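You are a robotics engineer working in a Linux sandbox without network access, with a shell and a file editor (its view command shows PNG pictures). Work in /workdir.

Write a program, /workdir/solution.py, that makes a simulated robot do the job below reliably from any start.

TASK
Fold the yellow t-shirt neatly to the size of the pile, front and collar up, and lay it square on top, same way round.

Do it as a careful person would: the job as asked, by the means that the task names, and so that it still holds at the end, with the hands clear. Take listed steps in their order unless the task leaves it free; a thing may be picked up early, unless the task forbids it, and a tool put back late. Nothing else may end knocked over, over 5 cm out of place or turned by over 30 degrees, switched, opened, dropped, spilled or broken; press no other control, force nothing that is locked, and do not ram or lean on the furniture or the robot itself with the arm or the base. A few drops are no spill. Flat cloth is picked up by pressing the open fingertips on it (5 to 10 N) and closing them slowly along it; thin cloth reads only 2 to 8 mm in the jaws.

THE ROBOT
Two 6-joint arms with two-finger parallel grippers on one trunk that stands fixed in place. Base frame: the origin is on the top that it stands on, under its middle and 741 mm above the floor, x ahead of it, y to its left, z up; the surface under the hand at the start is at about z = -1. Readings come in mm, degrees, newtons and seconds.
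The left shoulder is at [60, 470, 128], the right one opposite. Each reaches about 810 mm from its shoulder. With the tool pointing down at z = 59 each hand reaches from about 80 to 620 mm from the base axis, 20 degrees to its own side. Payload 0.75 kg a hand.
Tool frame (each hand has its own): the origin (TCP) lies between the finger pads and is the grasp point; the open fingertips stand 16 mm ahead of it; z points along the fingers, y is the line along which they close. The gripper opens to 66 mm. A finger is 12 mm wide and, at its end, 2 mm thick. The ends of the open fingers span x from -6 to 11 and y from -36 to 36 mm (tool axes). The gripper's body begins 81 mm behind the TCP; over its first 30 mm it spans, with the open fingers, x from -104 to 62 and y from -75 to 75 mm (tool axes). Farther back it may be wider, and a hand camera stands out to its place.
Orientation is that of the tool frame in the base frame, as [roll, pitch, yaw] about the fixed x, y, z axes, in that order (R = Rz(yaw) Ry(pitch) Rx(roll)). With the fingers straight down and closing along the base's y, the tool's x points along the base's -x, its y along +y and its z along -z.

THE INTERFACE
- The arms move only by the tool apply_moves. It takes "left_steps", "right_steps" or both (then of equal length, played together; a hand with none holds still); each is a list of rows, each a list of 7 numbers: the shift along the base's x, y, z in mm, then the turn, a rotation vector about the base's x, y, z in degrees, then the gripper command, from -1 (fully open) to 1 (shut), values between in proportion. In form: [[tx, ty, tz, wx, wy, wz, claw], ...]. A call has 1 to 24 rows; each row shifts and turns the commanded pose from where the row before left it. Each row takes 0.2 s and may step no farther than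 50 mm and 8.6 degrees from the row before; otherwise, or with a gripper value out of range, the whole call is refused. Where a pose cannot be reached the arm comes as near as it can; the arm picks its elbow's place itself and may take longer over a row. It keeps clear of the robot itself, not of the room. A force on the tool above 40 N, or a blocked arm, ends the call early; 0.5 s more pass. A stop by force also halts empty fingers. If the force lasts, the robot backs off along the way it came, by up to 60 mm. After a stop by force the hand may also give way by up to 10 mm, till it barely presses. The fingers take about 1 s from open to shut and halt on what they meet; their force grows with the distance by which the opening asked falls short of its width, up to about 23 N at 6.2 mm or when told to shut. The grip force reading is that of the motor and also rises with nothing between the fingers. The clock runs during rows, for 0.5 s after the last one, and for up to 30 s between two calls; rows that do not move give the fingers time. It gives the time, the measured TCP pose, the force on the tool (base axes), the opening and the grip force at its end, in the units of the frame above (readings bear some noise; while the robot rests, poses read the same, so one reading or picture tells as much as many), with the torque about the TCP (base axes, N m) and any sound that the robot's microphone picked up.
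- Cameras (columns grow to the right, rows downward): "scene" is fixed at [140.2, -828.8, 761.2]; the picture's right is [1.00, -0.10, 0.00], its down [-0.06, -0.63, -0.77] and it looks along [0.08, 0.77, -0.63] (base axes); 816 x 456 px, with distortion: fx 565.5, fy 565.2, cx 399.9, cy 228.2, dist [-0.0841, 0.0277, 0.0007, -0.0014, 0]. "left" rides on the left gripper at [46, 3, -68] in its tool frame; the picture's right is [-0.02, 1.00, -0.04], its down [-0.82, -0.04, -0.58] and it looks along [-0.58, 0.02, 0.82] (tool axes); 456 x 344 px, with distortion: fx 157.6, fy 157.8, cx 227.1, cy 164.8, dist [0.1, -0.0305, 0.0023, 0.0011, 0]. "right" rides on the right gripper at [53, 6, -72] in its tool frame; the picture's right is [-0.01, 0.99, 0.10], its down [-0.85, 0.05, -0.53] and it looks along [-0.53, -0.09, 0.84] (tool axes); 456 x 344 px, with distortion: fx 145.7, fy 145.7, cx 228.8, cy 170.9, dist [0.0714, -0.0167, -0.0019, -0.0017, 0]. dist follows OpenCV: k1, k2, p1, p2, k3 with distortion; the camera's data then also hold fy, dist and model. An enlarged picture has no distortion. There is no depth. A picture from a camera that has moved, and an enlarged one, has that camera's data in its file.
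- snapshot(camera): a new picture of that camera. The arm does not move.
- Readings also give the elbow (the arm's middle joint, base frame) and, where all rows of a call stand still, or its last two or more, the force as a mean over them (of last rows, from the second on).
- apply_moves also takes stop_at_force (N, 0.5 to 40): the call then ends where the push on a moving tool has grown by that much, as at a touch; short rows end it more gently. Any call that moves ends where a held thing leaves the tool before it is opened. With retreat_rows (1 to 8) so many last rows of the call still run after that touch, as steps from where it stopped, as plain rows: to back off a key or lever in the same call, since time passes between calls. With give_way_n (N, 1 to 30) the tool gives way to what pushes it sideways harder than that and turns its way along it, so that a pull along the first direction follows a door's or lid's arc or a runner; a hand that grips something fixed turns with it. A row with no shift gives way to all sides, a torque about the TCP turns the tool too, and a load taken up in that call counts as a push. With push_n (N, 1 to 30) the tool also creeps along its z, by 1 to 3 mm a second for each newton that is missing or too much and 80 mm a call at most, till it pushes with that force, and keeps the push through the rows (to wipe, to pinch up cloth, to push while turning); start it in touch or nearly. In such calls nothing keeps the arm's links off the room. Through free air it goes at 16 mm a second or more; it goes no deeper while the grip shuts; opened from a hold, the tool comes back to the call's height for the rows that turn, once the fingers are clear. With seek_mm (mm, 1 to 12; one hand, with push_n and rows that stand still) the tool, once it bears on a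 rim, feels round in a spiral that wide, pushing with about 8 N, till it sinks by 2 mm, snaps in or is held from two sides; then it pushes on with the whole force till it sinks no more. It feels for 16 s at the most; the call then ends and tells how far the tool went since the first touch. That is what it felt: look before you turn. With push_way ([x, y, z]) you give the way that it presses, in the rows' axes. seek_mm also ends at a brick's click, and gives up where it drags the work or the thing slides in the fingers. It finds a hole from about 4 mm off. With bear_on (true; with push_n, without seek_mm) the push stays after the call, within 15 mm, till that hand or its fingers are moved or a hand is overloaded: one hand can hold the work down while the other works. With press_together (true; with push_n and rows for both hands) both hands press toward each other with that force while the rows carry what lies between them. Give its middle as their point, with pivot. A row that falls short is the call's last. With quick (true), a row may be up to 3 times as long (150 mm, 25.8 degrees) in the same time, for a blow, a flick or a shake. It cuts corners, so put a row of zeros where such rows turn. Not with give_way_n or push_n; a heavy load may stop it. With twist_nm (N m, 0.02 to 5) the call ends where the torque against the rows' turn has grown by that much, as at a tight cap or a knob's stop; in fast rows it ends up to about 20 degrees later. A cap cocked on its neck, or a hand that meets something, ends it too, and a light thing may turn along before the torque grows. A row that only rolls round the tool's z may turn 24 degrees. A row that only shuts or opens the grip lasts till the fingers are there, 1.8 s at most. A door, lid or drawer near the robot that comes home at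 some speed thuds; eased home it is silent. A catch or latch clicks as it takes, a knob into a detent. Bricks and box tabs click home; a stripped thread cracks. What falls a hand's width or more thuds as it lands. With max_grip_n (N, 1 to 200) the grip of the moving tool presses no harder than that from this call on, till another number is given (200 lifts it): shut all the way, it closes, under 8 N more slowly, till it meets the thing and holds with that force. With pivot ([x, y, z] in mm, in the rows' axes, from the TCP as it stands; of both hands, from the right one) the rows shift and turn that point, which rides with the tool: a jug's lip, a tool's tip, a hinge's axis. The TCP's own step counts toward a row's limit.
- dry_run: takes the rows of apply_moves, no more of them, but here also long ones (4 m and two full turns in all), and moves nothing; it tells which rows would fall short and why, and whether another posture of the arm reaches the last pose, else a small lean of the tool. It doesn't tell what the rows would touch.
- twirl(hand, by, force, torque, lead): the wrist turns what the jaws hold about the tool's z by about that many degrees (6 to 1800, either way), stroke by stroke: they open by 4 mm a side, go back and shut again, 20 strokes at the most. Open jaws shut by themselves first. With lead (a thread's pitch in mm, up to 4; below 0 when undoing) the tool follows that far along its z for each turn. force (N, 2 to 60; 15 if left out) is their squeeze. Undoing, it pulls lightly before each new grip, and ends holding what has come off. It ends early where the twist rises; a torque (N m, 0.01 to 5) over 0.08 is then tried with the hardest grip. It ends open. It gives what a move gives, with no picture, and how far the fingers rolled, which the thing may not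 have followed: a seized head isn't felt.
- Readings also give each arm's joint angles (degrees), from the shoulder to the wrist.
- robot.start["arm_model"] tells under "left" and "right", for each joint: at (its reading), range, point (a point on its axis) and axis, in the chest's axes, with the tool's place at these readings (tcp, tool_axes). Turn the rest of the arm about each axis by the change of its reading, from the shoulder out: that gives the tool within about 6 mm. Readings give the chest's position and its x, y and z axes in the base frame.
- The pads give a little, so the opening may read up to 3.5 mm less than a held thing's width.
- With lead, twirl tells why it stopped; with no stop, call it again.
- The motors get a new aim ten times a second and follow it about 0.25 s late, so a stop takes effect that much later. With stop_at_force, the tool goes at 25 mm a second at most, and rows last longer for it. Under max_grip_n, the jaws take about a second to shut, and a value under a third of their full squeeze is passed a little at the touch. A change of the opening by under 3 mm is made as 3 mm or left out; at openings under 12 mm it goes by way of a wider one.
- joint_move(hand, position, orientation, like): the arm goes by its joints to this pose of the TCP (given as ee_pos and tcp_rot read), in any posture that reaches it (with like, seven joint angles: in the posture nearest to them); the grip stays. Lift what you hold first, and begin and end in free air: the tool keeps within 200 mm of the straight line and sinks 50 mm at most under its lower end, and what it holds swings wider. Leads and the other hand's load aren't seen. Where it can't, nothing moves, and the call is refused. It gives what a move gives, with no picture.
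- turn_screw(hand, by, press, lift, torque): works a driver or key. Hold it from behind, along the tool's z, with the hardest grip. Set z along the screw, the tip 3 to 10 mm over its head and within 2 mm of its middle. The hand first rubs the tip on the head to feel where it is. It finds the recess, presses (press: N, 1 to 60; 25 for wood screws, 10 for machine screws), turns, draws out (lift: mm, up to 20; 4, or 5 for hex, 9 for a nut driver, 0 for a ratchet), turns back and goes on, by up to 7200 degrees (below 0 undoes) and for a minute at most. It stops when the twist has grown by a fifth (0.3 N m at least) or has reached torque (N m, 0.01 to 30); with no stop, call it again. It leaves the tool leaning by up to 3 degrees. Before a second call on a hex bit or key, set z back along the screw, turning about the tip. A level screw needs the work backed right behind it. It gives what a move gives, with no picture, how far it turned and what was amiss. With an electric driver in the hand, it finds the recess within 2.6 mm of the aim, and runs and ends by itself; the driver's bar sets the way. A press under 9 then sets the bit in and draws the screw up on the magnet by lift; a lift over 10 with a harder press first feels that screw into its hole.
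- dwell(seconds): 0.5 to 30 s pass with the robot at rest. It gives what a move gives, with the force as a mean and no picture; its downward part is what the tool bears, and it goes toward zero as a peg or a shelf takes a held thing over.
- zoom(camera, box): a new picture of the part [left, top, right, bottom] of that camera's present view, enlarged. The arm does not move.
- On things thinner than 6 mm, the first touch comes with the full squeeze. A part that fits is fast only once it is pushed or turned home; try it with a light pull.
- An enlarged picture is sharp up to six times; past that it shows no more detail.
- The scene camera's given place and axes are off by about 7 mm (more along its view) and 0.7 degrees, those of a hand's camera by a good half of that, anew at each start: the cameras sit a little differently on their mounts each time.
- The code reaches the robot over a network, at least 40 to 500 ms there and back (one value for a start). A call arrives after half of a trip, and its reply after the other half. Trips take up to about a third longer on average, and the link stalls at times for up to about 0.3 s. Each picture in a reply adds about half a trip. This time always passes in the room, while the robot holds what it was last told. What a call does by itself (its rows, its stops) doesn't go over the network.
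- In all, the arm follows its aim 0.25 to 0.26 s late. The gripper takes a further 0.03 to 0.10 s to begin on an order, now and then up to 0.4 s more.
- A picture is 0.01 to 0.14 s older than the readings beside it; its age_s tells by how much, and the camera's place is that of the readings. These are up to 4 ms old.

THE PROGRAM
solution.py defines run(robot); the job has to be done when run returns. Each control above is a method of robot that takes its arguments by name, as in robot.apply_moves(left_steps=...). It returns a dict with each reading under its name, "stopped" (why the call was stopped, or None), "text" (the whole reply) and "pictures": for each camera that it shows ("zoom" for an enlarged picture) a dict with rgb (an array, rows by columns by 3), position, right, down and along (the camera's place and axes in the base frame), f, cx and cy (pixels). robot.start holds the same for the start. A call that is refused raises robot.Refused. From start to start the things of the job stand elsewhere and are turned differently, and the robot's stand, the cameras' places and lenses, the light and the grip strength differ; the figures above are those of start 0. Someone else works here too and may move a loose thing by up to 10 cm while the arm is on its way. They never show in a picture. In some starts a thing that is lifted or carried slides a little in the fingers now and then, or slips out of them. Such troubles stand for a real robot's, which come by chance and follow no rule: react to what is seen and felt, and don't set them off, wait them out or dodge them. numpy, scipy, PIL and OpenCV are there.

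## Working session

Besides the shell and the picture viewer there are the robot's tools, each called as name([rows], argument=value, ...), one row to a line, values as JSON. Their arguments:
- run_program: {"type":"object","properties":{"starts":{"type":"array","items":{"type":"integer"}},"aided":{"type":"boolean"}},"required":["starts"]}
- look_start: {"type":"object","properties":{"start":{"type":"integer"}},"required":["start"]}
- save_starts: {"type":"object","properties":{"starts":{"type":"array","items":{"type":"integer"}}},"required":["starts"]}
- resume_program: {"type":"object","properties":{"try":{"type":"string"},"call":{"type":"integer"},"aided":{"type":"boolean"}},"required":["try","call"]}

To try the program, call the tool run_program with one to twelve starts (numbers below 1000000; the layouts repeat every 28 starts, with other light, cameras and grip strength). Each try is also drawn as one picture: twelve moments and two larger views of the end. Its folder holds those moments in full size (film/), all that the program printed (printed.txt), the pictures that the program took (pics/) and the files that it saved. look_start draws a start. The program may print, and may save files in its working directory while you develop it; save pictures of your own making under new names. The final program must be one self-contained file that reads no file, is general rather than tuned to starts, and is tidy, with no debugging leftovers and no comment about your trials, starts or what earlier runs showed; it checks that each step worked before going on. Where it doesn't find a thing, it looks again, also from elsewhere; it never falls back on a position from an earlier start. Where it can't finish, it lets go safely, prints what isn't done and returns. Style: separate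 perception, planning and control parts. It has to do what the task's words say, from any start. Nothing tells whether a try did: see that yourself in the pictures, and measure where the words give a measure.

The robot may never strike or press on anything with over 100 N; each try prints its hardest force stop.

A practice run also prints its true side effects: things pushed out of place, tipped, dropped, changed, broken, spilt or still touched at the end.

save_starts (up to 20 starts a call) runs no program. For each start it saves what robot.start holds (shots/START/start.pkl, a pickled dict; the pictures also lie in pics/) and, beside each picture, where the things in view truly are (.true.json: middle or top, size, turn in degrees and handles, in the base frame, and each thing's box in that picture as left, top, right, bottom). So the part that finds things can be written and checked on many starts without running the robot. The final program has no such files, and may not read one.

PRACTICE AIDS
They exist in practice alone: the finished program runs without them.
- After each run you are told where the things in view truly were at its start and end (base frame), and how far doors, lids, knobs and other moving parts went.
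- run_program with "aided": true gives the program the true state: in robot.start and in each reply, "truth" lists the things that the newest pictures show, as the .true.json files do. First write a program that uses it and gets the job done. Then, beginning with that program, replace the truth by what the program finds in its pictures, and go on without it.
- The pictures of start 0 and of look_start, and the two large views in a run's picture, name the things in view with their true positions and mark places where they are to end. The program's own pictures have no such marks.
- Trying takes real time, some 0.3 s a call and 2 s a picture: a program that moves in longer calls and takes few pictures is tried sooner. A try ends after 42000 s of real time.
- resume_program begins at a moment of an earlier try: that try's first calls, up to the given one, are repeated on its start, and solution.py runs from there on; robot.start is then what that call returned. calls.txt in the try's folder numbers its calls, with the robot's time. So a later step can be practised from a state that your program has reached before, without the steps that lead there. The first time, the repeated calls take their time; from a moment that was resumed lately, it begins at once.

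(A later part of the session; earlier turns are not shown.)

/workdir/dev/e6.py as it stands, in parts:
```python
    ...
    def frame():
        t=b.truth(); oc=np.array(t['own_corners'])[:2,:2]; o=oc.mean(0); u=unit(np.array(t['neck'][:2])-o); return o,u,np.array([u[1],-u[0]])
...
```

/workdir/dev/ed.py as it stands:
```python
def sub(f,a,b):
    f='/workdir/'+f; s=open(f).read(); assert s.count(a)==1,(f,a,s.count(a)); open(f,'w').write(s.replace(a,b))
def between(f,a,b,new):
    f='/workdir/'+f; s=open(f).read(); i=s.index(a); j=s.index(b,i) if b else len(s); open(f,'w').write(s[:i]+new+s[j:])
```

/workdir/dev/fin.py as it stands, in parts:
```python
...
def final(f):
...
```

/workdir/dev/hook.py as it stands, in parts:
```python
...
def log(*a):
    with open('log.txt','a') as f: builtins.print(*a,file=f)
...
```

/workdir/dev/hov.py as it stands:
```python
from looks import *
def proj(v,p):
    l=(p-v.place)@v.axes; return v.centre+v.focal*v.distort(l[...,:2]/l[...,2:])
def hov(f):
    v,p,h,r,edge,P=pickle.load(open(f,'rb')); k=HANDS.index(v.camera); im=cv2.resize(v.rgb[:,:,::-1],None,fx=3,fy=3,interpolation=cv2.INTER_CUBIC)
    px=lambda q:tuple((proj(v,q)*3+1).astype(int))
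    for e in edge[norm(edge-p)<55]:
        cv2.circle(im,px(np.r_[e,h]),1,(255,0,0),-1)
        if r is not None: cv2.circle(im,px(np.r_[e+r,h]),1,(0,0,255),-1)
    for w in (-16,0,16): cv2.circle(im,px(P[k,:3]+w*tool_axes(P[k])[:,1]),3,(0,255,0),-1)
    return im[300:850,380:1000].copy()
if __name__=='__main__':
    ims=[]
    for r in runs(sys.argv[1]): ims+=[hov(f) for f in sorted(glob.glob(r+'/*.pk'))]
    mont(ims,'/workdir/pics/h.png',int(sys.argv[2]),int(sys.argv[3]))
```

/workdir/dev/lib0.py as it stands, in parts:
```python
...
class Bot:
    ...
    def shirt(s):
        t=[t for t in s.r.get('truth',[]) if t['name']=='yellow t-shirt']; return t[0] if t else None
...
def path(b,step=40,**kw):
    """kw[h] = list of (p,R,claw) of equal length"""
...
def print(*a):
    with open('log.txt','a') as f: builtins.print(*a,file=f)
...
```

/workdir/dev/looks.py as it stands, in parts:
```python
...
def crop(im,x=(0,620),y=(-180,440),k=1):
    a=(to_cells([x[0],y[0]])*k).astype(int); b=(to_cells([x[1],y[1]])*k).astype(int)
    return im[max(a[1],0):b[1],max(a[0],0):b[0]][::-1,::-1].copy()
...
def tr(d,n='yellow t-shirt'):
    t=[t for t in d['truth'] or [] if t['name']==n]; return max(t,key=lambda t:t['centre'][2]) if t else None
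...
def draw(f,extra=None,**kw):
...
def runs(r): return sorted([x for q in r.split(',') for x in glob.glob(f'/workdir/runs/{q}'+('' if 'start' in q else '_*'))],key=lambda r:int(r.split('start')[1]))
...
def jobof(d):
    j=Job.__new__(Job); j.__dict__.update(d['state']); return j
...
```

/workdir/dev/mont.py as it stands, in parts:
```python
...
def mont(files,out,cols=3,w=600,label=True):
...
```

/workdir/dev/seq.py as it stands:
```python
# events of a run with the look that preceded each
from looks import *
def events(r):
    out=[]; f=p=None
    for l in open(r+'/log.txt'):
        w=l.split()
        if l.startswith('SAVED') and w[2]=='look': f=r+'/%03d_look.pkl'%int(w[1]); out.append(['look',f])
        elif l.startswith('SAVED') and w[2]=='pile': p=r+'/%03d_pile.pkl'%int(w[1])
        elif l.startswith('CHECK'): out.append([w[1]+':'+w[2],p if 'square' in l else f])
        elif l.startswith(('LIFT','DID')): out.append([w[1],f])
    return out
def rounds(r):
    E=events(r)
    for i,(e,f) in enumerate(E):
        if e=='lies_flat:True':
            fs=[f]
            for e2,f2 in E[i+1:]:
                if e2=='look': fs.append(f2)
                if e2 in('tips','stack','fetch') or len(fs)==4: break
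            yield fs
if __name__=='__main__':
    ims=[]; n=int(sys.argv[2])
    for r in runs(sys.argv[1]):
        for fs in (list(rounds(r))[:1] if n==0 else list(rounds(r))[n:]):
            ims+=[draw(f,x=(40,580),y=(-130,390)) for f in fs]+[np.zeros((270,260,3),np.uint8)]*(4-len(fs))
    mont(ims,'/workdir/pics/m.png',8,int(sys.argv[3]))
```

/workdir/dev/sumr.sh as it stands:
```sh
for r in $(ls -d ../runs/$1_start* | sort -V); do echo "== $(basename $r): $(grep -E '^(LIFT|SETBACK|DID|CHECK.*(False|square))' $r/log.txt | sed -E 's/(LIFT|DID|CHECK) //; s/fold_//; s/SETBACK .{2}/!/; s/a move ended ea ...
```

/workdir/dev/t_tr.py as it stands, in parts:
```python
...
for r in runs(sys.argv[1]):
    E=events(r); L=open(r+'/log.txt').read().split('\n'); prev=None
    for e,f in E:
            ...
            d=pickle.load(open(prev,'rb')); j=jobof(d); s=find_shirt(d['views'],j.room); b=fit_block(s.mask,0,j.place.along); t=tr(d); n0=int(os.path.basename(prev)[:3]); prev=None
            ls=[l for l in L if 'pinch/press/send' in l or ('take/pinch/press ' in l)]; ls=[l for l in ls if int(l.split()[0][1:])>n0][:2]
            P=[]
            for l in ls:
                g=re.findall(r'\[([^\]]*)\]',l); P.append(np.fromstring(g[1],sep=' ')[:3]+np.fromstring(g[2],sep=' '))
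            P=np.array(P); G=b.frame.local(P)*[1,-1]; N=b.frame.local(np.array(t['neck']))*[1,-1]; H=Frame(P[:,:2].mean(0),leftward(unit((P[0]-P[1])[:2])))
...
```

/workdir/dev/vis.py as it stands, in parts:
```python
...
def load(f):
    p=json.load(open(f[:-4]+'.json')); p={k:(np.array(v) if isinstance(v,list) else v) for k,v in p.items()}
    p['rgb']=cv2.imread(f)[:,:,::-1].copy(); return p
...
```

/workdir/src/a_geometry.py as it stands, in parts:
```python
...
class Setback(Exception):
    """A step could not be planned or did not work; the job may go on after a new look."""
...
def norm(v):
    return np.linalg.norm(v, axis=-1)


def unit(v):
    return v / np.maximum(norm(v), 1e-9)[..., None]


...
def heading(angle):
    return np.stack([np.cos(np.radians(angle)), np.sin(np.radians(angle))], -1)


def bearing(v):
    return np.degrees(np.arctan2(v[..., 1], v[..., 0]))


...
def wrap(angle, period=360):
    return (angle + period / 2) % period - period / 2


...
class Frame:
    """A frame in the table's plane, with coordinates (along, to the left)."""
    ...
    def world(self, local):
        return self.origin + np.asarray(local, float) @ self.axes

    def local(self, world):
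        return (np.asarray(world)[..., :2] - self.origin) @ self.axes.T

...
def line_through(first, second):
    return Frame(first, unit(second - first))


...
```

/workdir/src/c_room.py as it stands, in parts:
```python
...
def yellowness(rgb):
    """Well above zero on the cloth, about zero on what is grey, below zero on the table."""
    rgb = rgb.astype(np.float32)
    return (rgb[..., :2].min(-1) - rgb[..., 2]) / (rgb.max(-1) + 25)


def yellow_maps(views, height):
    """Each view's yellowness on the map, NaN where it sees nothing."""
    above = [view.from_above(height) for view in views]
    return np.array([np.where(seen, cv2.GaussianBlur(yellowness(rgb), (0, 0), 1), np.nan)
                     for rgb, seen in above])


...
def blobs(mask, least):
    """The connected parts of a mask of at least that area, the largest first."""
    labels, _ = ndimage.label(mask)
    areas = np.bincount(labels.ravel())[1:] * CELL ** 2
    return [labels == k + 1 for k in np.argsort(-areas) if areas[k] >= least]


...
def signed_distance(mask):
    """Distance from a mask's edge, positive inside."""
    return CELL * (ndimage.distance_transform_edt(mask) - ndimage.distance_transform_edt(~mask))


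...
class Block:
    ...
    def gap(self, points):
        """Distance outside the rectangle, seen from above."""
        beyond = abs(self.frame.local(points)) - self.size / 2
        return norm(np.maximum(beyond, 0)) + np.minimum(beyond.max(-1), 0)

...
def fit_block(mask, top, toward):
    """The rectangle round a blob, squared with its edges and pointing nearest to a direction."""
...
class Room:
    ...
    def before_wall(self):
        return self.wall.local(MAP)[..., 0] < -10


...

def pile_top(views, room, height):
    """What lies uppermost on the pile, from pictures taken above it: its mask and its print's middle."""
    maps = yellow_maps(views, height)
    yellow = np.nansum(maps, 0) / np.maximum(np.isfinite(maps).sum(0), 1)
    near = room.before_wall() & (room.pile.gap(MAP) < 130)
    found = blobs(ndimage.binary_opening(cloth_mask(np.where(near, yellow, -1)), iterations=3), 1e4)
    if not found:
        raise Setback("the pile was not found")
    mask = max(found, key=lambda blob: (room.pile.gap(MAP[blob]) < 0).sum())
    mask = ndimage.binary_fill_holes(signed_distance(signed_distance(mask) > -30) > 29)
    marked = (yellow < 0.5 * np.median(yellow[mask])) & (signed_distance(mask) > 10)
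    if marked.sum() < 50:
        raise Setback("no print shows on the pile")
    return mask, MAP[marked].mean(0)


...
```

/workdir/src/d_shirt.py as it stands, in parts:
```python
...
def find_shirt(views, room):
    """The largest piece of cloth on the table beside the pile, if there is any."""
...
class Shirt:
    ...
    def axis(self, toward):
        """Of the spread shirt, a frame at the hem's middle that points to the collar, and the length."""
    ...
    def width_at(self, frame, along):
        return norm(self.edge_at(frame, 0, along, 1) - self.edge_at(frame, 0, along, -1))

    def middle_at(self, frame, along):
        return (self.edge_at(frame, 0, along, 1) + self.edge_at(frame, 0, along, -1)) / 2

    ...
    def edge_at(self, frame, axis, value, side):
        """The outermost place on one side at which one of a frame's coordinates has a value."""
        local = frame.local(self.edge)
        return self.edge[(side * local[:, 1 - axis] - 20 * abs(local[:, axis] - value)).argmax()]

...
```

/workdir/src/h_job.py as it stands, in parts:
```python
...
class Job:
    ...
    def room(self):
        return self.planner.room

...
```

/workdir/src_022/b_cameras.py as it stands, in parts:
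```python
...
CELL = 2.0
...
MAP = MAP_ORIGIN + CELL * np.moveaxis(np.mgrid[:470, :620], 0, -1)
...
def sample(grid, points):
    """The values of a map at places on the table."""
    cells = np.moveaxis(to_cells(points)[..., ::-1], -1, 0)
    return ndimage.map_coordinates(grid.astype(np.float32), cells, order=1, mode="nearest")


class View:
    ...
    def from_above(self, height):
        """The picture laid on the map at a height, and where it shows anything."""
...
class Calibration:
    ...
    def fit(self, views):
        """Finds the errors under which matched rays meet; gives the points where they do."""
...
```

```bash
cd /workdir/dev; sh sumr.sh 024 | cut -c1-250; cat > seq2.py <<'E'
from seq import *
from fin import final
def stages(r):
    E=events(r); out=[]; cur=None
    for e,f in E:
        if e=='lies_flat:True': cur=[f]; out.append(cur)
        elif e.startswith('is_strip') and cur: cur[1:]=[f]
        elif e.startswith('is_parcel') and cur: cur[2:]=[f]
        elif e=='stack' and cur:
            ps=[p for p in sorted(glob.glob(r+'/*_pile.pkl')) if p>f and pickle.load(open(p,'rb'))['state']['last']=='stack']; cur[3:]=ps[:1]
    return out
if __name__=='__main__':
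    ims=[]
    for r in runs(sys.argv[1]):
        for fs in stages(r):
            ims+=[draw(f,x=(40,580),y=(-130,410)) for f in fs[:2]]+[draw(f,x=(30,400),y=(-70,300)) for f in fs[2:3]]+[final(f) for f in fs[3:]]+[np.zeros((270,270,3),np.uint8)]*(4-len(fs))
            o=[]
            for f in fs[1:3]:
                d=pickle.load(open(f,'rb')); j=jobof(d); s=find_shirt(d['views'],j.room); b=fit_block(s.mask,0,j.place.along)
                o+=[b.size.round(),'%.2f'%(s.area/b.size.prod()),[round(s.width_at(b.frame,u*b.size[0])) for u in(-0.4,0,0.3)]]
            for f in fs[3:]:
                d=pickle.load(open(f,'rb')); j=jobof(d); p=j.room.pile
                try: m,pr=pile_top(d['views'],j.room,p.top+15)
                except Setback: continue
                l=p.frame.local(MAP[m]); o+=['over',np.r_[l.max(0)-p.size/2,-l.min(0)-p.size/2].round(),'print',p.frame.local(pr).round()]
            print(r[-7:],*o)
    mont(ims,'/workdir/pics/m.png',8,int(sys.argv[2]))
E
python seq2.py 024 245
```

```text
== 024_start31: tips sleeves hem !the fingers did not catch the cloth',) sides sides half stack OK 
== 024_start32: tips hem lies_flat-NO sleeves hem sides half stack OK 
== 024_start33: tips sleeves hem sides half stack OK 
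== 024_start35: tips sleeves hem sides half stack OK 
== 024_start37: tips sleeves hem sides half stack OK 
== 024_start38: tips hem lies_flat-NO sleeves hem sides half stack lies_square-NO 
== 024_start39: tips hem lies_flat-NO sleeves hem sides half stack OK 
== 024_start40: tips sleeves hem lies_flat-NO sleeves hem sides is_strip-NO half stack OK 
== 024_start43: tips sleeves ends hem sides half stack OK 
== 024_start47: tips hem lies_flat-NO sleeves hem sides half stack OK 
== 024_start48: tips sleeves hem sides half stack OK 
== 024_start49: tips hem lies_flat-NO sleeves hem sides half stack !no print shows on the pile',) lies_square None !no print shows on the pile',) !no print shows on the pile',) lies_square None !no print shows on the pile',) take_off_pile tips !it wo
start31
start31 [442. 178.] 0.92 [156, 166, 175] [221. 183.] 0.90 [168, 176, 175] over [-5. 11.  8.  1.] print [-71.  13.]
start32 [444. 167.] 0.88 [126, 155, 159] [222. 169.] 0.86 [153, 161, 163] over [ 3. 12. 12. -5.] print [-65.   9.]
start33 [436. 161.] 0.91 [156, 150, 143] [217. 166.] 0.91 [150, 163, 162] over [-1. -3.  5. 17.] print [-41.  -8.]
start35 [448. 176.] 0.89 [138, 168, 168] [217. 173.] 0.92 [167, 169, 158] over [ 5. 10. 15. 10.] print [-68.  22.]
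start37 [443. 159.] 0.88 [126, 144, 156] [217. 163.] 0.88 [141, 158, 157] over [16. 10.  1.  4.] print [-53.  -6.]
start38 [441. 164.] 0.91 [138, 154, 158] [209. 172.] 0.91 [156, 162, 168] over [ 5. -5.  2. 28.] print [-57.   5.]
start39 [446. 161.] 0.93 [142, 154, 158] [217. 164.] 0.92 [156, 162, 157] over [12. -5. 10. 21.] print [-62.   4.]
start40 [440. 158.] 0.91 [125, 150, 156] [210. 160.] 0.94 [153, 156, 155] over [ 9. 12. 11. -1.] print [-56.   8.]
start43 [443. 170.] 0.93 [160, 166, 159] [222. 177.] 0.90 [160, 173, 162] over [-5.  8. 13. 22.] print [-64.  18.]
start47 [428. 180.] 0.88 [145, 166, 170] [207. 184.] 0.89 [166, 173, 183] over [12.  7.  6. 11.] print [-58.   7.]
start48 [439. 163.] 0.92 [134, 156, 160] [222. 175.] 0.89 [133, 173, 157] over [16. 12. 11. 22.] print [-47. -13.]
start49 [445. 174.] 0.89 [139, 162, 170] [217. 177.] 0.90 [162, 173, 171]
```

View /workdir/pics/m.png

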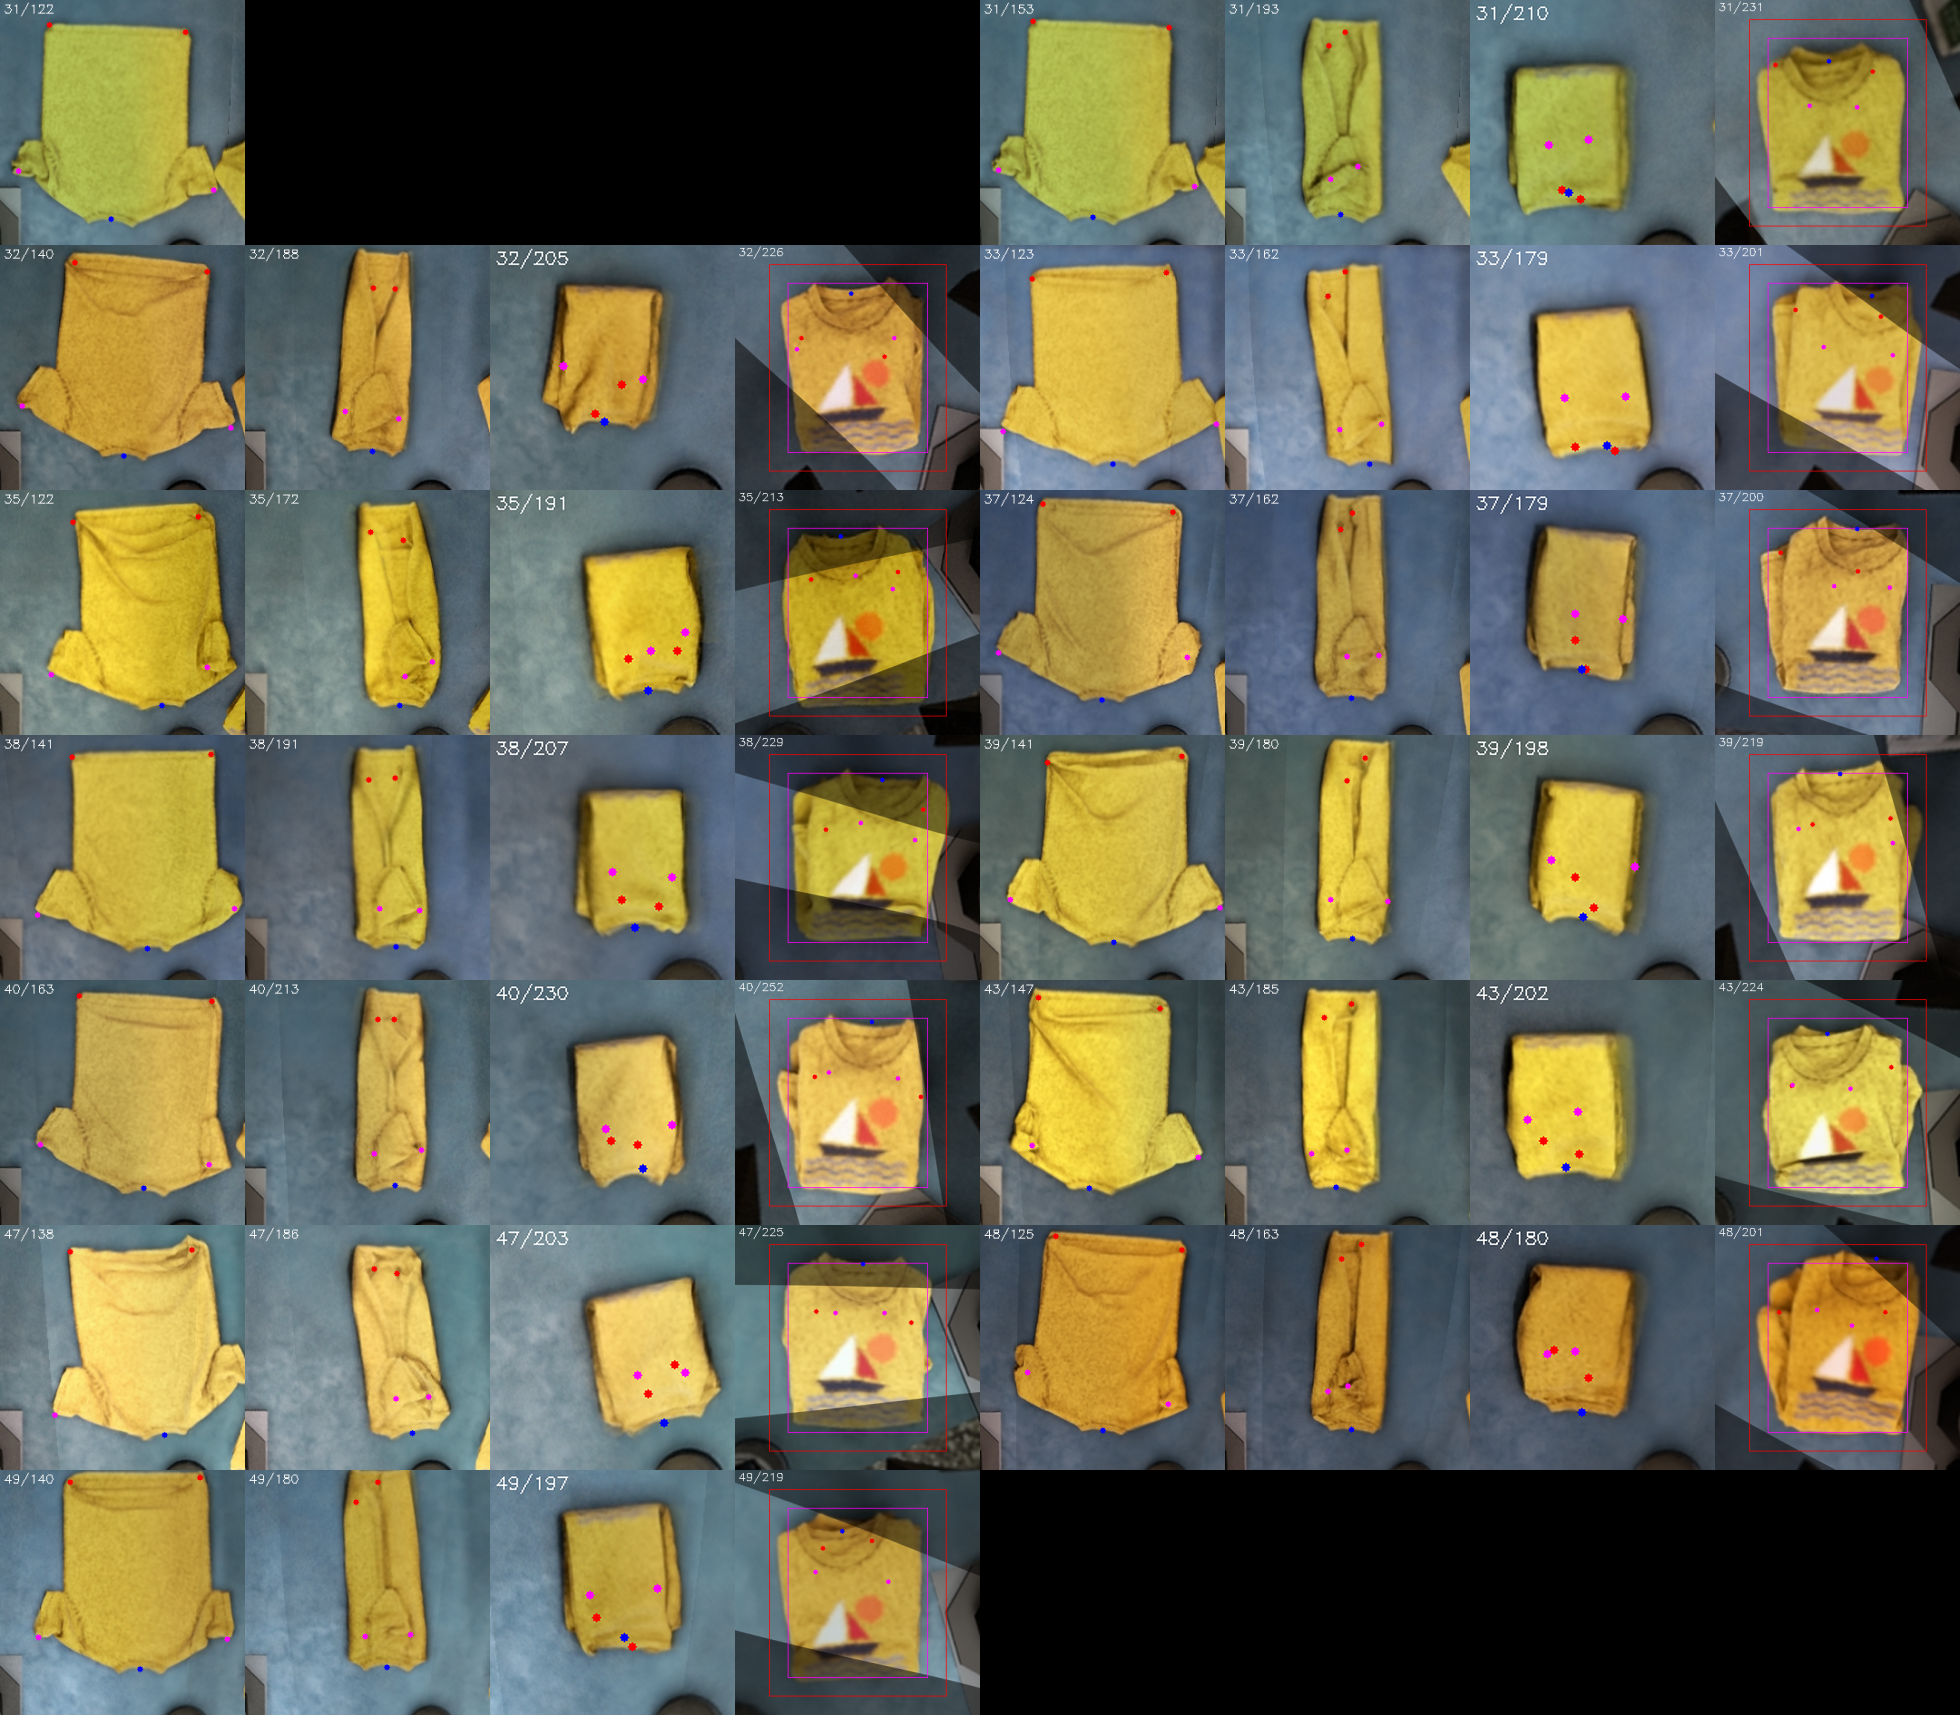

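```bash
cd /workdir/dev; cat > t_sc.py <<'E'
from seq2 import *
import re
from hov import hov
ims=[]
for r in runs(sys.argv[1]):
    for fs in stages(r):
        if len(fs)<4: continue
        d=pickle.load(open(fs[2],'rb')); j=jobof(d); s=find_shirt(d['views'],j.room); b=fit_block(s.mask,0,j.place.along); t0=tr(d)
        n0=int(os.path.basename(fs[2])[:3]); n1=int(os.path.basename(fs[3])[:3])
        L=[l for l in open(r+'/log.txt') if l.startswith('  #') and n0<int(l.split()[0][1:])<n1]
        def P(l): a,e=re.findall(r'\[([^\]]*)\]',l)[1:3]; a=np.array(a.split(),float); a[:3]+=np.array(e.split(),float); return a
        pin=[l for l in L if 'pinch/press' in l][-2:]; rel=[l for l in L if 'stack/' in l and 'smooth' not in l or 'trim/' in l or 'carry/' in l]
        p=np.array([P(l) for l in pin]); q=np.array([P([l for l in rel if ' %s ['%h in l][-1]) for h in 'lr'])
        d1=pickle.load(open(fs[3],'rb')); F=jobof(d1).room.pile.frame; t=tr(d1)
        G=line_through(p[1,:2],p[0,:2]); G.origin=p[:,:2].mean(0); H=line_through(q[1,:2],q[0,:2]); H.origin=q[:,:2].mean(0)
        bite=[b.frame.local(x)[0]-b.frame.local(s.edge_at(b.frame,1,b.frame.local(x)[1],-1))[0] for x in p]
        hv=[f for f in sorted(glob.glob(r+'/*.pk')) if n0<int(os.path.basename(f)[:3])<n1][-2:]; ims+=[hov(f) for f in hv]
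        print(r[-7:],'neck/grips before %4d after %4d'%(G.local(np.array(t0['neck']))[0],H.local(np.array(t['neck']))[0]),'final',F.local(np.array(t['neck'])).round(),'gap %d'%norm((p[0]-p[1])[:2]),'in',np.round(bite),'shift',[int(pickle.load(open(f,'rb'))[3]@b.frame.along) for f in hv],'z',(p[:,2]-j.room.table).round(),'op',[l.split()[-1] for l in pin],p[:,3:].ravel().astype(int))
mont(ims,'/workdir/pics/h.png',8,240)
E
python t_sc.py 022,024
```

```text
_start0 neck/grips before  -17 after  -21 final [118. -17.] gap 104 in [ 7. 16.] shift [-2, -1] z [10. 10.] op ['5.4', '7.1'] [ 13 -31  94  -2   8  94]
_start1 neck/grips before    8 after    9 final [124.  16.] gap 115 in [15. 18.] shift [0, 0] z [13.  6.] op ['5.5', '5.0'] [ -3 -42 -94   0   5  86]
_start2 neck/grips before   12 after    1 final [97. -0.] gap 121 in [6. 4.] shift [-5, -6] z [10.  8.] op ['6.2', '6.7'] [ -1 -21 -94   1  10 -85]
_start8 neck/grips before   14 after  -11 final [116. -17.] gap 108 in [12. 11.] shift [0, -2] z [16.  9.] op ['5.8', '6.1'] [ -6 -43 -98   1   7  81]
start13 neck/grips before  -10 after   -2 final [119.   1.] gap 110 in [ 4. 14.] shift [-6, -3] z [8. 8.] op ['6.7', '7.0'] [ -6 -30  78   2   8  78]
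start17 neck/grips before  -19 after    0 final [120.  -0.] gap 131 in [ 8. 11.] shift [-3, -4] z [9. 8.] op ['6.0', '7.2'] [ -2 -17 -98   0   8 -85]
start18 neck/grips before   -8 after   18 final [126.  19.] gap 112 in [ 5. 11.] shift [-5, -2] z [13. 12.] op ['7.5', '6.4'] [ -6 -42 -98   1   6  83]
start23 neck/grips before   13 after   29 final [121.  30.] gap 106 in [ 8. 10.] shift [-2, -4] z [14. 12.] op ['7.1', '8.2'] [  -9  -45 -101    1    6   78]
start27 neck/grips before   11 after    4 final [113.  11.] gap 121 in [12.  5.] shift [-2, -3] z [ 9. 13.] op ['6.8', '4.7'] [  0 -24  91   0   9  91]
start31 neck/grips before    6 after    3 final [85.  7.] gap 117 in [10.  8.] shift [-4, -3] z [11.  8.] op ['7.2', '6.6'] [  0 -25 -90   1   6 -85]
start32 neck/grips before    9 after   -3 final [92.  9.] gap 103 in [8. 9.] shift [-3, -3] z [12.  6.] op ['5.8', '6.4'] [ -4 -32 -98   0   4 -89]
start33 neck/grips before  -36 after  -38 final [ 89. -45.] gap 101 in [5. 9.] shift [-6, -4] z [12.  7.] op ['6.5', '6.2'] [  5 -33 -82   1   4 -82]
start35 neck/grips before    7 after   19 final [102.  24.] gap 106 in [ 8. 10.] shift [-4, -3] z [9. 9.] op ['6.8', '6.4'] [  3 -31  96  -1  10  96]
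start37 neck/grips before   -3 after  -24 final [109. -28.] gap 100 in [7. 5.] shift [-3, -4] z [8. 9.] op ['7.7', '6.5'] [ -2 -38  86   0   8  88]
start38 neck/grips before  -17 after  -39 final [103. -32.] gap 103 in [ 4. 10.] shift [-7, -4] z [ 9. 11.] op ['4.1', '6.7'] [  16    8 -104  -11   28   89]
start39 neck/grips before  -21 after   -5 final [106.  -6.] gap 98 in [ 5. 14.] shift [-5, -2] z [13. 11.] op ['6.3', '6.6'] [ -6 -46 -97   2   9  80]
start40 neck/grips before  -10 after  -21 final [112. -22.] gap 93 in [ 9. 10.] shift [-3, -4] z [13.  9.] op ['6.1', '5.8'] [  3 -36 -86   0   1 -86]
start43 neck/grips before   -6 after    8 final [93. 11.] gap 113 in [11. 11.] shift [-2, -1] z [13. 12.] op ['5.8', '7.9'] [  1 -38 -88   0  12  92]
start47 neck/grips before   -4 after   -8 final [106. -12.] gap 118 in [8. 2.] shift [-2, -7] z [8. 9.] op ['4.8', '6.7'] [  5 -29  96  -1   6 102]
start48 neck/grips before  -35 after  -61 final [115. -59.] gap 107 in [ 8. 16.] shift [-3, 0] z [9. 7.] op ['5.7', '9.1'] [  16    8 -106  -10   27   86]
start49 neck/grips before    8 after   10 final [78. 19.] gap 112 in [7. 3.] shift [-4, -7] z [13.  8.] op ['7.4', '6.2'] [  2 -41 -88   0   8  92]
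```

```bash
cd /workdir/dev; python - <<'E'
from seq2 import *
R=[]
for r in runs('022,024'):
    for fs in stages(r):
        if len(fs)<4: continue
        d=pickle.load(open(fs[2],'rb')); j=jobof(d); s=find_shirt(d['views'],j.room); b=fit_block(s.mask,0,j.place.along); n=np.array(tr(d)['neck'])
        us=np.linspace(-0.38,0.3,12)*b.size[0]; m=b.frame.local([s.middle_at(b.frame,u) for u in us]); sl,c=np.polyfit(*m.T,1)
        F=Frame(b.frame.world((0,c)),unit([1,sl]@b.frame.axes))
        e=b.frame.local([s.edge_at(b.frame,1,v,-1) for v in np.linspace(-55,55,12)]); k=np.polyfit(e[:,1],e[:,0],1)[0]
        d=pickle.load(open(fs[1],'rb')); s1=find_shirt(d['views'],j.room); b1=fit_block(s1.mask,0,j.place.along); n1=np.array(tr(d)['neck'])
        m1=b1.frame.local([s1.middle_at(b1.frame,u) for u in np.linspace(0,170,12)]); sl1,c1=np.polyfit(*m1.T,1); F1=Frame(b1.frame.world((0,c1)),unit([1,sl1]@b1.frame.axes))
        d=pickle.load(open(fs[0],'rb')); F0,L=find_shirt(d['views'],j.room).axis(j.place.along)
        R.append([b.frame.local(n)[1]-m[0,1],F.local(n)[1],F1.local(n1)[1],F0.local(np.array(tr(d)['neck']))[1],F0.local(n1)[1],np.degrees(sl),np.degrees(-k),wrap(bearing(F1.along)-bearing(b.frame.along))]); print(r[-11:],np.round(R[-1],1))
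print(np.mean(R,0),np.std(R,0))
E
```

```text
/022_start0 [-7.2 -3.4 -6.1 -0.9 -9.9 -0.7  1.3 -6.5]
/022_start1 [ 8.3 -1.3 -4.1  8.3 -5.5  2.1  4.3  2.4]
/022_start2 [-4.4 -0.7 -0.6 -0.5 -3.8 -0.1  5.1 -1. ]
/022_start8 [ 6.3  2.4 -1.9  9.1 -2.6  1.   4.5  3.8]
022_start13 [ 8.5  3.9  1.3  7.6 15.9  1.4  3.6 10.6]
022_start17 [ 9.1 10.7 13.4 -2.6 -4.5 -0.4 -0.8 -2.9]
022_start18 [-12.1  -9.6 -18.6  -8.3 -27.   -0.2  -3.4  12.6]
022_start23 [-5.4 -4.6 -7.2  5.  -7.3 -0.2  2.7  4.4]
022_start27 [ 1.   3.2  0.9  5.4 12.2 -0.7  1.3  0.6]
024_start31 [-1.6 -0.6 -4.7 -0.9  4.9  0.1  2.5 -0.1]
024_start32 [16.3 12.8  7.5  5.2 11.2  1.   6.3  3.5]
024_start33 [10.  11.6 16.5  2.8 28.8 -0.6 -4.5 -1.5]
024_start35 [-7.7 -3.4 -6.6  5.3 -8.6 -1.4  1.2 -4.5]
024_start37 [ 5.7  4.6  1.7 -4.5  6.3  0.6 -0.5  3.4]
024_start38 [ 4.9  7.1  4.3  3.6  9.6 -0.9 -0.1  3.6]
024_start39 [10.4  8.6  2.5  4.7 -9.6  0.6  2.   6. ]
024_start40 [13.5 13.9 11.5  5.1 19.8  0.4  1.4 -5.1]
024_start43 [ -2.3  -1.7 -12.  -13.7 -10.8   0.2  -1.   -0.4]
024_start47 [-0.7  1.1  2.2  6.1 13.7 -0.2 -2.2 -2.1]
024_start48 [ 2.1 16.8 12.  12.7 20.6 -1.9 -1.1 -0.8]
024_start49 [ 5.2  0.9 -4.4  4.2  8.3  1.   2.1  1.6]
[2.9 3.4 0.4 2.6 2.9 0.  1.2 1.3] [ 7.4  6.8  8.4  6.  13.2  0.9  2.7  4.7]
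```

```bash
cd /workdir/dev; python - <<'E'
from seq2 import *
R=[]
for r in runs('022,024'):
    for fs in stages(r):
        d=pickle.load(open(fs[0],'rb')); j=jobof(d); s=find_shirt(d['views'],j.room); F,L=s.axis(j.place.along); n=F.local(np.array(tr(d)['neck']))[1]
        R.append([n]+[n-F.local(s.middle_at(F,L-u))[1] for u in (4,8,14,25,40,60)])
R=np.array(R); print(R.round().T); print(np.mean(R,0),np.std(R,0),np.std((R+R[:,:1])/2,0))
ims=[]
for r in runs('024_start49,022_start1,024_start48,024_start43'):
    for f in (sorted(glob.glob(r+'/*_pile.pkl'))[0],stages(r)[-1][3]):
        d=pickle.load(open(f,'rb')); j=jobof(d); c=j.room.pile.frame.origin
        v=d['views'][0]; im=v.from_above(j.room.pile.top+10)[0]; y=yellowness(im); cr=lambda a:crop(a,c[0]+np.array([-160,160]),c[1]+np.array([-160,160]))
        ims+=[cr(im[:,:,::-1]),cr(cv2.cvtColor(np.clip(y*300,0,255).astype(np.uint8),cv2.COLOR_GRAY2BGR))]
mont(ims,'../pics/m.png',8,200)
E
```

```text
[[ -1.   8.  -1.   4.   6.  -3.   1.  -3.   9.   8.  11. -10.   6.  -2.  -3.  -2.  -8.  -2.   5.   5.  -0.  -1.   5.   3.   5.  -5.   4.   5.   5. -14.   6.  13.   4.]
 [ -4.   2.  -6.  -6.  -1.  -3.  -3.  -6.   6.  -0.  -4.  -5.   2.  -5. -21.  -3. -12.  -8. -12.   4.  -5.  -3.   1.  -7.   1.  -1.  -1.   5.  -2. -10.   1.   3.   0.]
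 [ -4.   3.  -9.  -7.  -3.  -3.  -5.  -6.   7.  -1.  -5.  -7.   6.  -4. -24.  -3. -15.  -9. -13.   3.  -6.  -6.  -0.  -8.   2.  -3.   0.   4.  -3. -12.   4.   4.   0.]
 [ -5.   3. -10.  -7.  -3.  -4.  -6.  -8.   6.  -5.  -6.  -9.  12.  -5. -26.  -5. -20. -12. -12.   3.  -9.  -7.  -1.  -8.   3.  -6.  -2.   3.  -5. -17.   5.   6.   2.]
 [ -6.   4. -11.  -2.   0.  -4.  -5.  -8.   7.  -6.  -8. -15.   7.  -7. -28.  -5. -22. -11. -10.   5. -13.  -9.  -1. -11.   5.  -7.  -1.  -0.  -4. -20.   9.   6.   1.]
 [ -7.  12. -19.   7.  10.  -2.  -4.  -8.  10.  -1.  -7. -21.   2.  -8. -31.  -6. -22.  -7.  -4.  12. -17. -13.   4.  -7.   7. -15.  -2.  -6.  -2. -26.  14.  10.   4.]
 [ -1.  17. -24.  17.  22.   2.  -1.  -4.  11.   7.  -4. -41.  -1.  -8. -33.   1. -22.  -5.   2.  23. -16. -13.  10.  -6.   9. -16.  -2. -12.   1. -25.  16.  12.   9.]]
[ 1.8 -3.1 -3.8 -4.6 -5.1 -4.3 -2.3] [ 5.8  5.4  6.4  7.7  8.5 11.5 15.2] [ 5.8  5.   5.5  6.2  6.7  8.2 10. ]
```

View /workdir/pics/m.png

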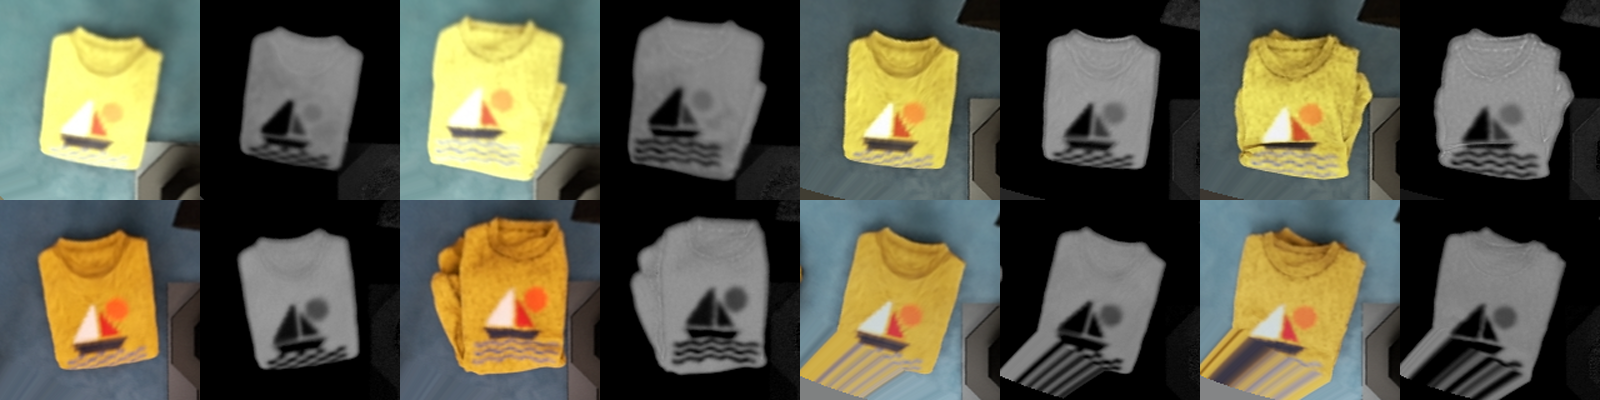

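```bash
cd /workdir/dev; python - <<'E'
from ed import *
between('src/c_room.py','def pile_top(',None,'''def convex(mask):
    hull = cv2.convexHull(np.argwhere(mask)[:, ::-1].astype(np.int32))
    return cv2.fillConvexPoly(np.zeros(mask.shape, np.uint8), hull, 1) > 0


class PileTop:
    """What lies uppermost on the pile, from pictures taken above it: its outline and its print."""

    def __init__(self, views, room, height):
        maps = yellow_maps(views, height)
        self.yellow = np.nansum(maps, 0) / np.maximum(np.isfinite(maps).sum(0), 1)
        near = room.before_wall() & (room.pile.gap(MAP) < 130)
        plain = np.percentile(self.yellow[near], 95)
        cloth = ndimage.binary_closing(near & (self.yellow > max(0.35 * plain, 0.1)), iterations=3)
        found = blobs(ndimage.binary_opening(ndimage.binary_fill_holes(cloth), iterations=3), 1e4)
        if not found:
            raise Setback("the pile was not found")
        self.mask = convex(max(found, key=lambda blob: (room.pile.gap(MAP[blob]) < 0).sum()))
        self.print = MAP[(self.yellow < 0.45 * plain) & (signed_distance(self.mask) > 20)]
        if len(self.print) < 50:
            raise Setback("no print shows on the pile")

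    def block(self, top):
        """A shirt's print lies away from its collar."""
        return fit_block(self.mask, top, MAP[self.mask].mean(0) - self.print.mean(0))

    def frame_like(self, other, frame):
        """The frame that stands to this print as a given one does to the print of another shirt."""
        low, high = np.percentile(frame.local(other.print), [1, 99], axis=0)

        def patch(top, frame, rim):
            grid = np.mgrid[low[0] - rim:high[0] + rim + 20:CELL, low[1] - rim:high[1] + rim:CELL]
            return sample(top.yellow, frame.world(np.moveaxis(grid, 0, -1)))

        fits = []
        for angle in range(-24, 25):
            turned = Frame(frame.origin, heading(bearing(frame.along) + angle))
            scores = cv2.matchTemplate(patch(self, turned, 60), patch(other, frame, 0), cv2.TM_CCOEFF_NORMED)
            _, score, _, cell = cv2.minMaxLoc(scores)
            fits.append((score, Frame(turned.world(CELL * np.array(cell[::-1]) - 60), turned.along)))
        return max(fits, key=lambda fit: fit[0])


''')
E
cat > t_pile.py <<'E'
from seq2 import *
R=[];Q=[]
for r in runs(sys.argv[1]):
    ref=None
    for f in sorted(glob.glob(r+'/*_pile.pkl'))[:6]:
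        d=pickle.load(open(f,'rb')); j=jobof(d); p=j.room.pile; t=tr(d,'folded yellow t-shirt')
        if not d['views']: continue
        if j.last!='stack':
            ref=PileTop(d['views'],j.room,p.top-6); b=ref.block(p.top)
            if t: T=Frame(np.array(t['centre'][:2]),heading(t['yaw']+90)); R.append([*b.size,*T.local(b.frame.origin),wrap(bearing(b.frame.along)-bearing(T.along))])
        else:
            top=PileTop(d['views'],j.room,p.top+20); sc,F=top.frame_like(ref,b.frame); l=b.frame.local(MAP[top.mask]); n=b.frame.local(np.array(tr(d)['neck'])) if tr(d) else np.zeros(2); e=b.frame.local(F.world((105,0)))
            print(r[-11:],'score %.2f'%sc,'angle',wrap(bearing(F.along)-bearing(b.frame.along)).round(),'neck',e.round(),'true',n.round(),'over',np.r_[l.max(0)-b.size/2,-l.min(0)-b.size/2].round()); Q.append(e-n); break
print(len(R),np.mean(R,0),np.std(R,0),np.min(R,0),np.max(R,0)); print(np.mean(Q,0),np.std(Q,0))
E
python t_pile.py 022,024
```

```text
/022_start0 score 0.96 angle -4.0 neck [126. -23.] true [119. -17.] over [15. 14.  7. 12.]
/022_start1 score 0.99 angle 3.0 neck [124.  25.] true [124.  17.] over [16. 16.  9.  7.]
/022_start2 score 0.98 angle 2.0 neck [111.  -4.] true [98. -0.] over [ 2. -1. 15.  5.]
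/022_start8 score 0.97 angle -4.0 neck [123.  -9.] true [115. -17.] over [ 9. -2.  5. -3.]
022_start13 score 0.98 angle 0.0 neck [123.   6.] true [119.   2.] over [15.  4. 12.  4.]
022_start17 score 0.98 angle 5.0 neck [130.  -5.] true [119.   1.] over [24. 10. 11. 12.]
022_start18 score 0.97 angle 1.0 neck [133.  12.] true [127.  17.] over [20.  8.  3.  1.]
022_start23 score 0.98 angle 7.0 neck [117.  37.] true [122.  29.] over [16. 16. 11.  5.]
022_start27 score 0.98 angle 6.0 neck [126.  19.] true [113.  11.] over [16. 14.  9. 13.]
024_start31 score 0.95 angle 2.0 neck [105.   2.] true [85.  6.] over [-7. 10.  6. -1.]
024_start32 score 0.98 angle 2.0 neck [111.   6.] true [93.  9.] over [ 2. 10. 11. -6.]
024_start33 score 0.97 angle -5.0 neck [108. -40.] true [ 88. -45.] over [-4. -4.  9. 15.]
024_start35 score 0.98 angle 5.0 neck [110.  22.] true [103.  25.] over [ 4.  8. 13.  9.]
024_start37 score 0.98 angle -6.0 neck [118. -33.] true [110. -27.] over [13.  9. -0.  2.]
024_start38 score 0.95 angle -8.0 neck [116. -43.] true [103. -32.] over [ 2. -5. -1. 26.]
024_start39 score 0.98 angle 0.0 neck [119.  -8.] true [107.  -6.] over [ 9. -6.  7. 20.]
024_start40 score 0.97 angle -7.0 neck [117. -26.] true [113. -22.] over [ 8. 11.  7. -2.]
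024_start43 score 0.94 angle 7.0 neck [101.  20.] true [92. 12.] over [-7.  7. 11. 19.]
024_start47 score 0.98 angle -4.0 neck [124. -17.] true [106. -11.] over [10.  5.  3. 10.]
024_start48 score 0.98 angle -12.0 neck [120. -58.] true [115. -57.] over [14. 10.  8. 20.]
024_start49 score 0.97 angle 3.0 neck [100.  15.] true [78. 19.] over [-7. 13. 12. -6.]
67 [231.5 190.4   5.1   2.8  -5.4] [39.  13.8 10.6 11.8 28.5] [ 219.7  184.9   -4.5   -5.2 -138.2] [412.4 255.1  50.2  55.6   2.2]
[10.2 -0.6] [6.7 5.9]
```

```bash
cd /workdir/dev; python - <<'E'
from seq2 import *
R=[]
for r in runs('017,018,019,022,024'):
    for f in sorted(glob.glob(r+'/*_pile.pkl'))[:3]:
        d=pickle.load(open(f,'rb')); j=jobof(d); p=j.room.pile; t=tr(d,'folded yellow t-shirt'); s=tr(d)
        if not d['views'] or not t or (s and s['centre'][2]>55): continue
        b=PileTop(d['views'],j.room,p.top-6).block(p.top)
        T=Frame(np.array(t['centre'][:2]),heading(t['yaw']+90)); x=[*b.size,*T.local(b.frame.origin),wrap(bearing(b.frame.along)-bearing(T.along))]
        if b.size[0]>235 or b.size[1]>197: print(f,np.round(x))
        else: R.append(x)
print(len(R),np.mean(R,0),np.std(R,0),np.min(R,0),np.max(R,0))
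E
```

```text
/workdir/runs/024_start31/139_pile.pkl [ 411.  255.   50.   56. -136.]
/workdir/runs/024_start31/143_pile.pkl [ 412.  250.   50.   55. -138.]
73 [222.9 187.3   3.    0.2   0.7] [1.8 1.4 4.  2.9 0.7] [219.5 184.7  -4.5  -5.1  -0.6] [228.3 190.5  10.2   9.8   2.4]
```

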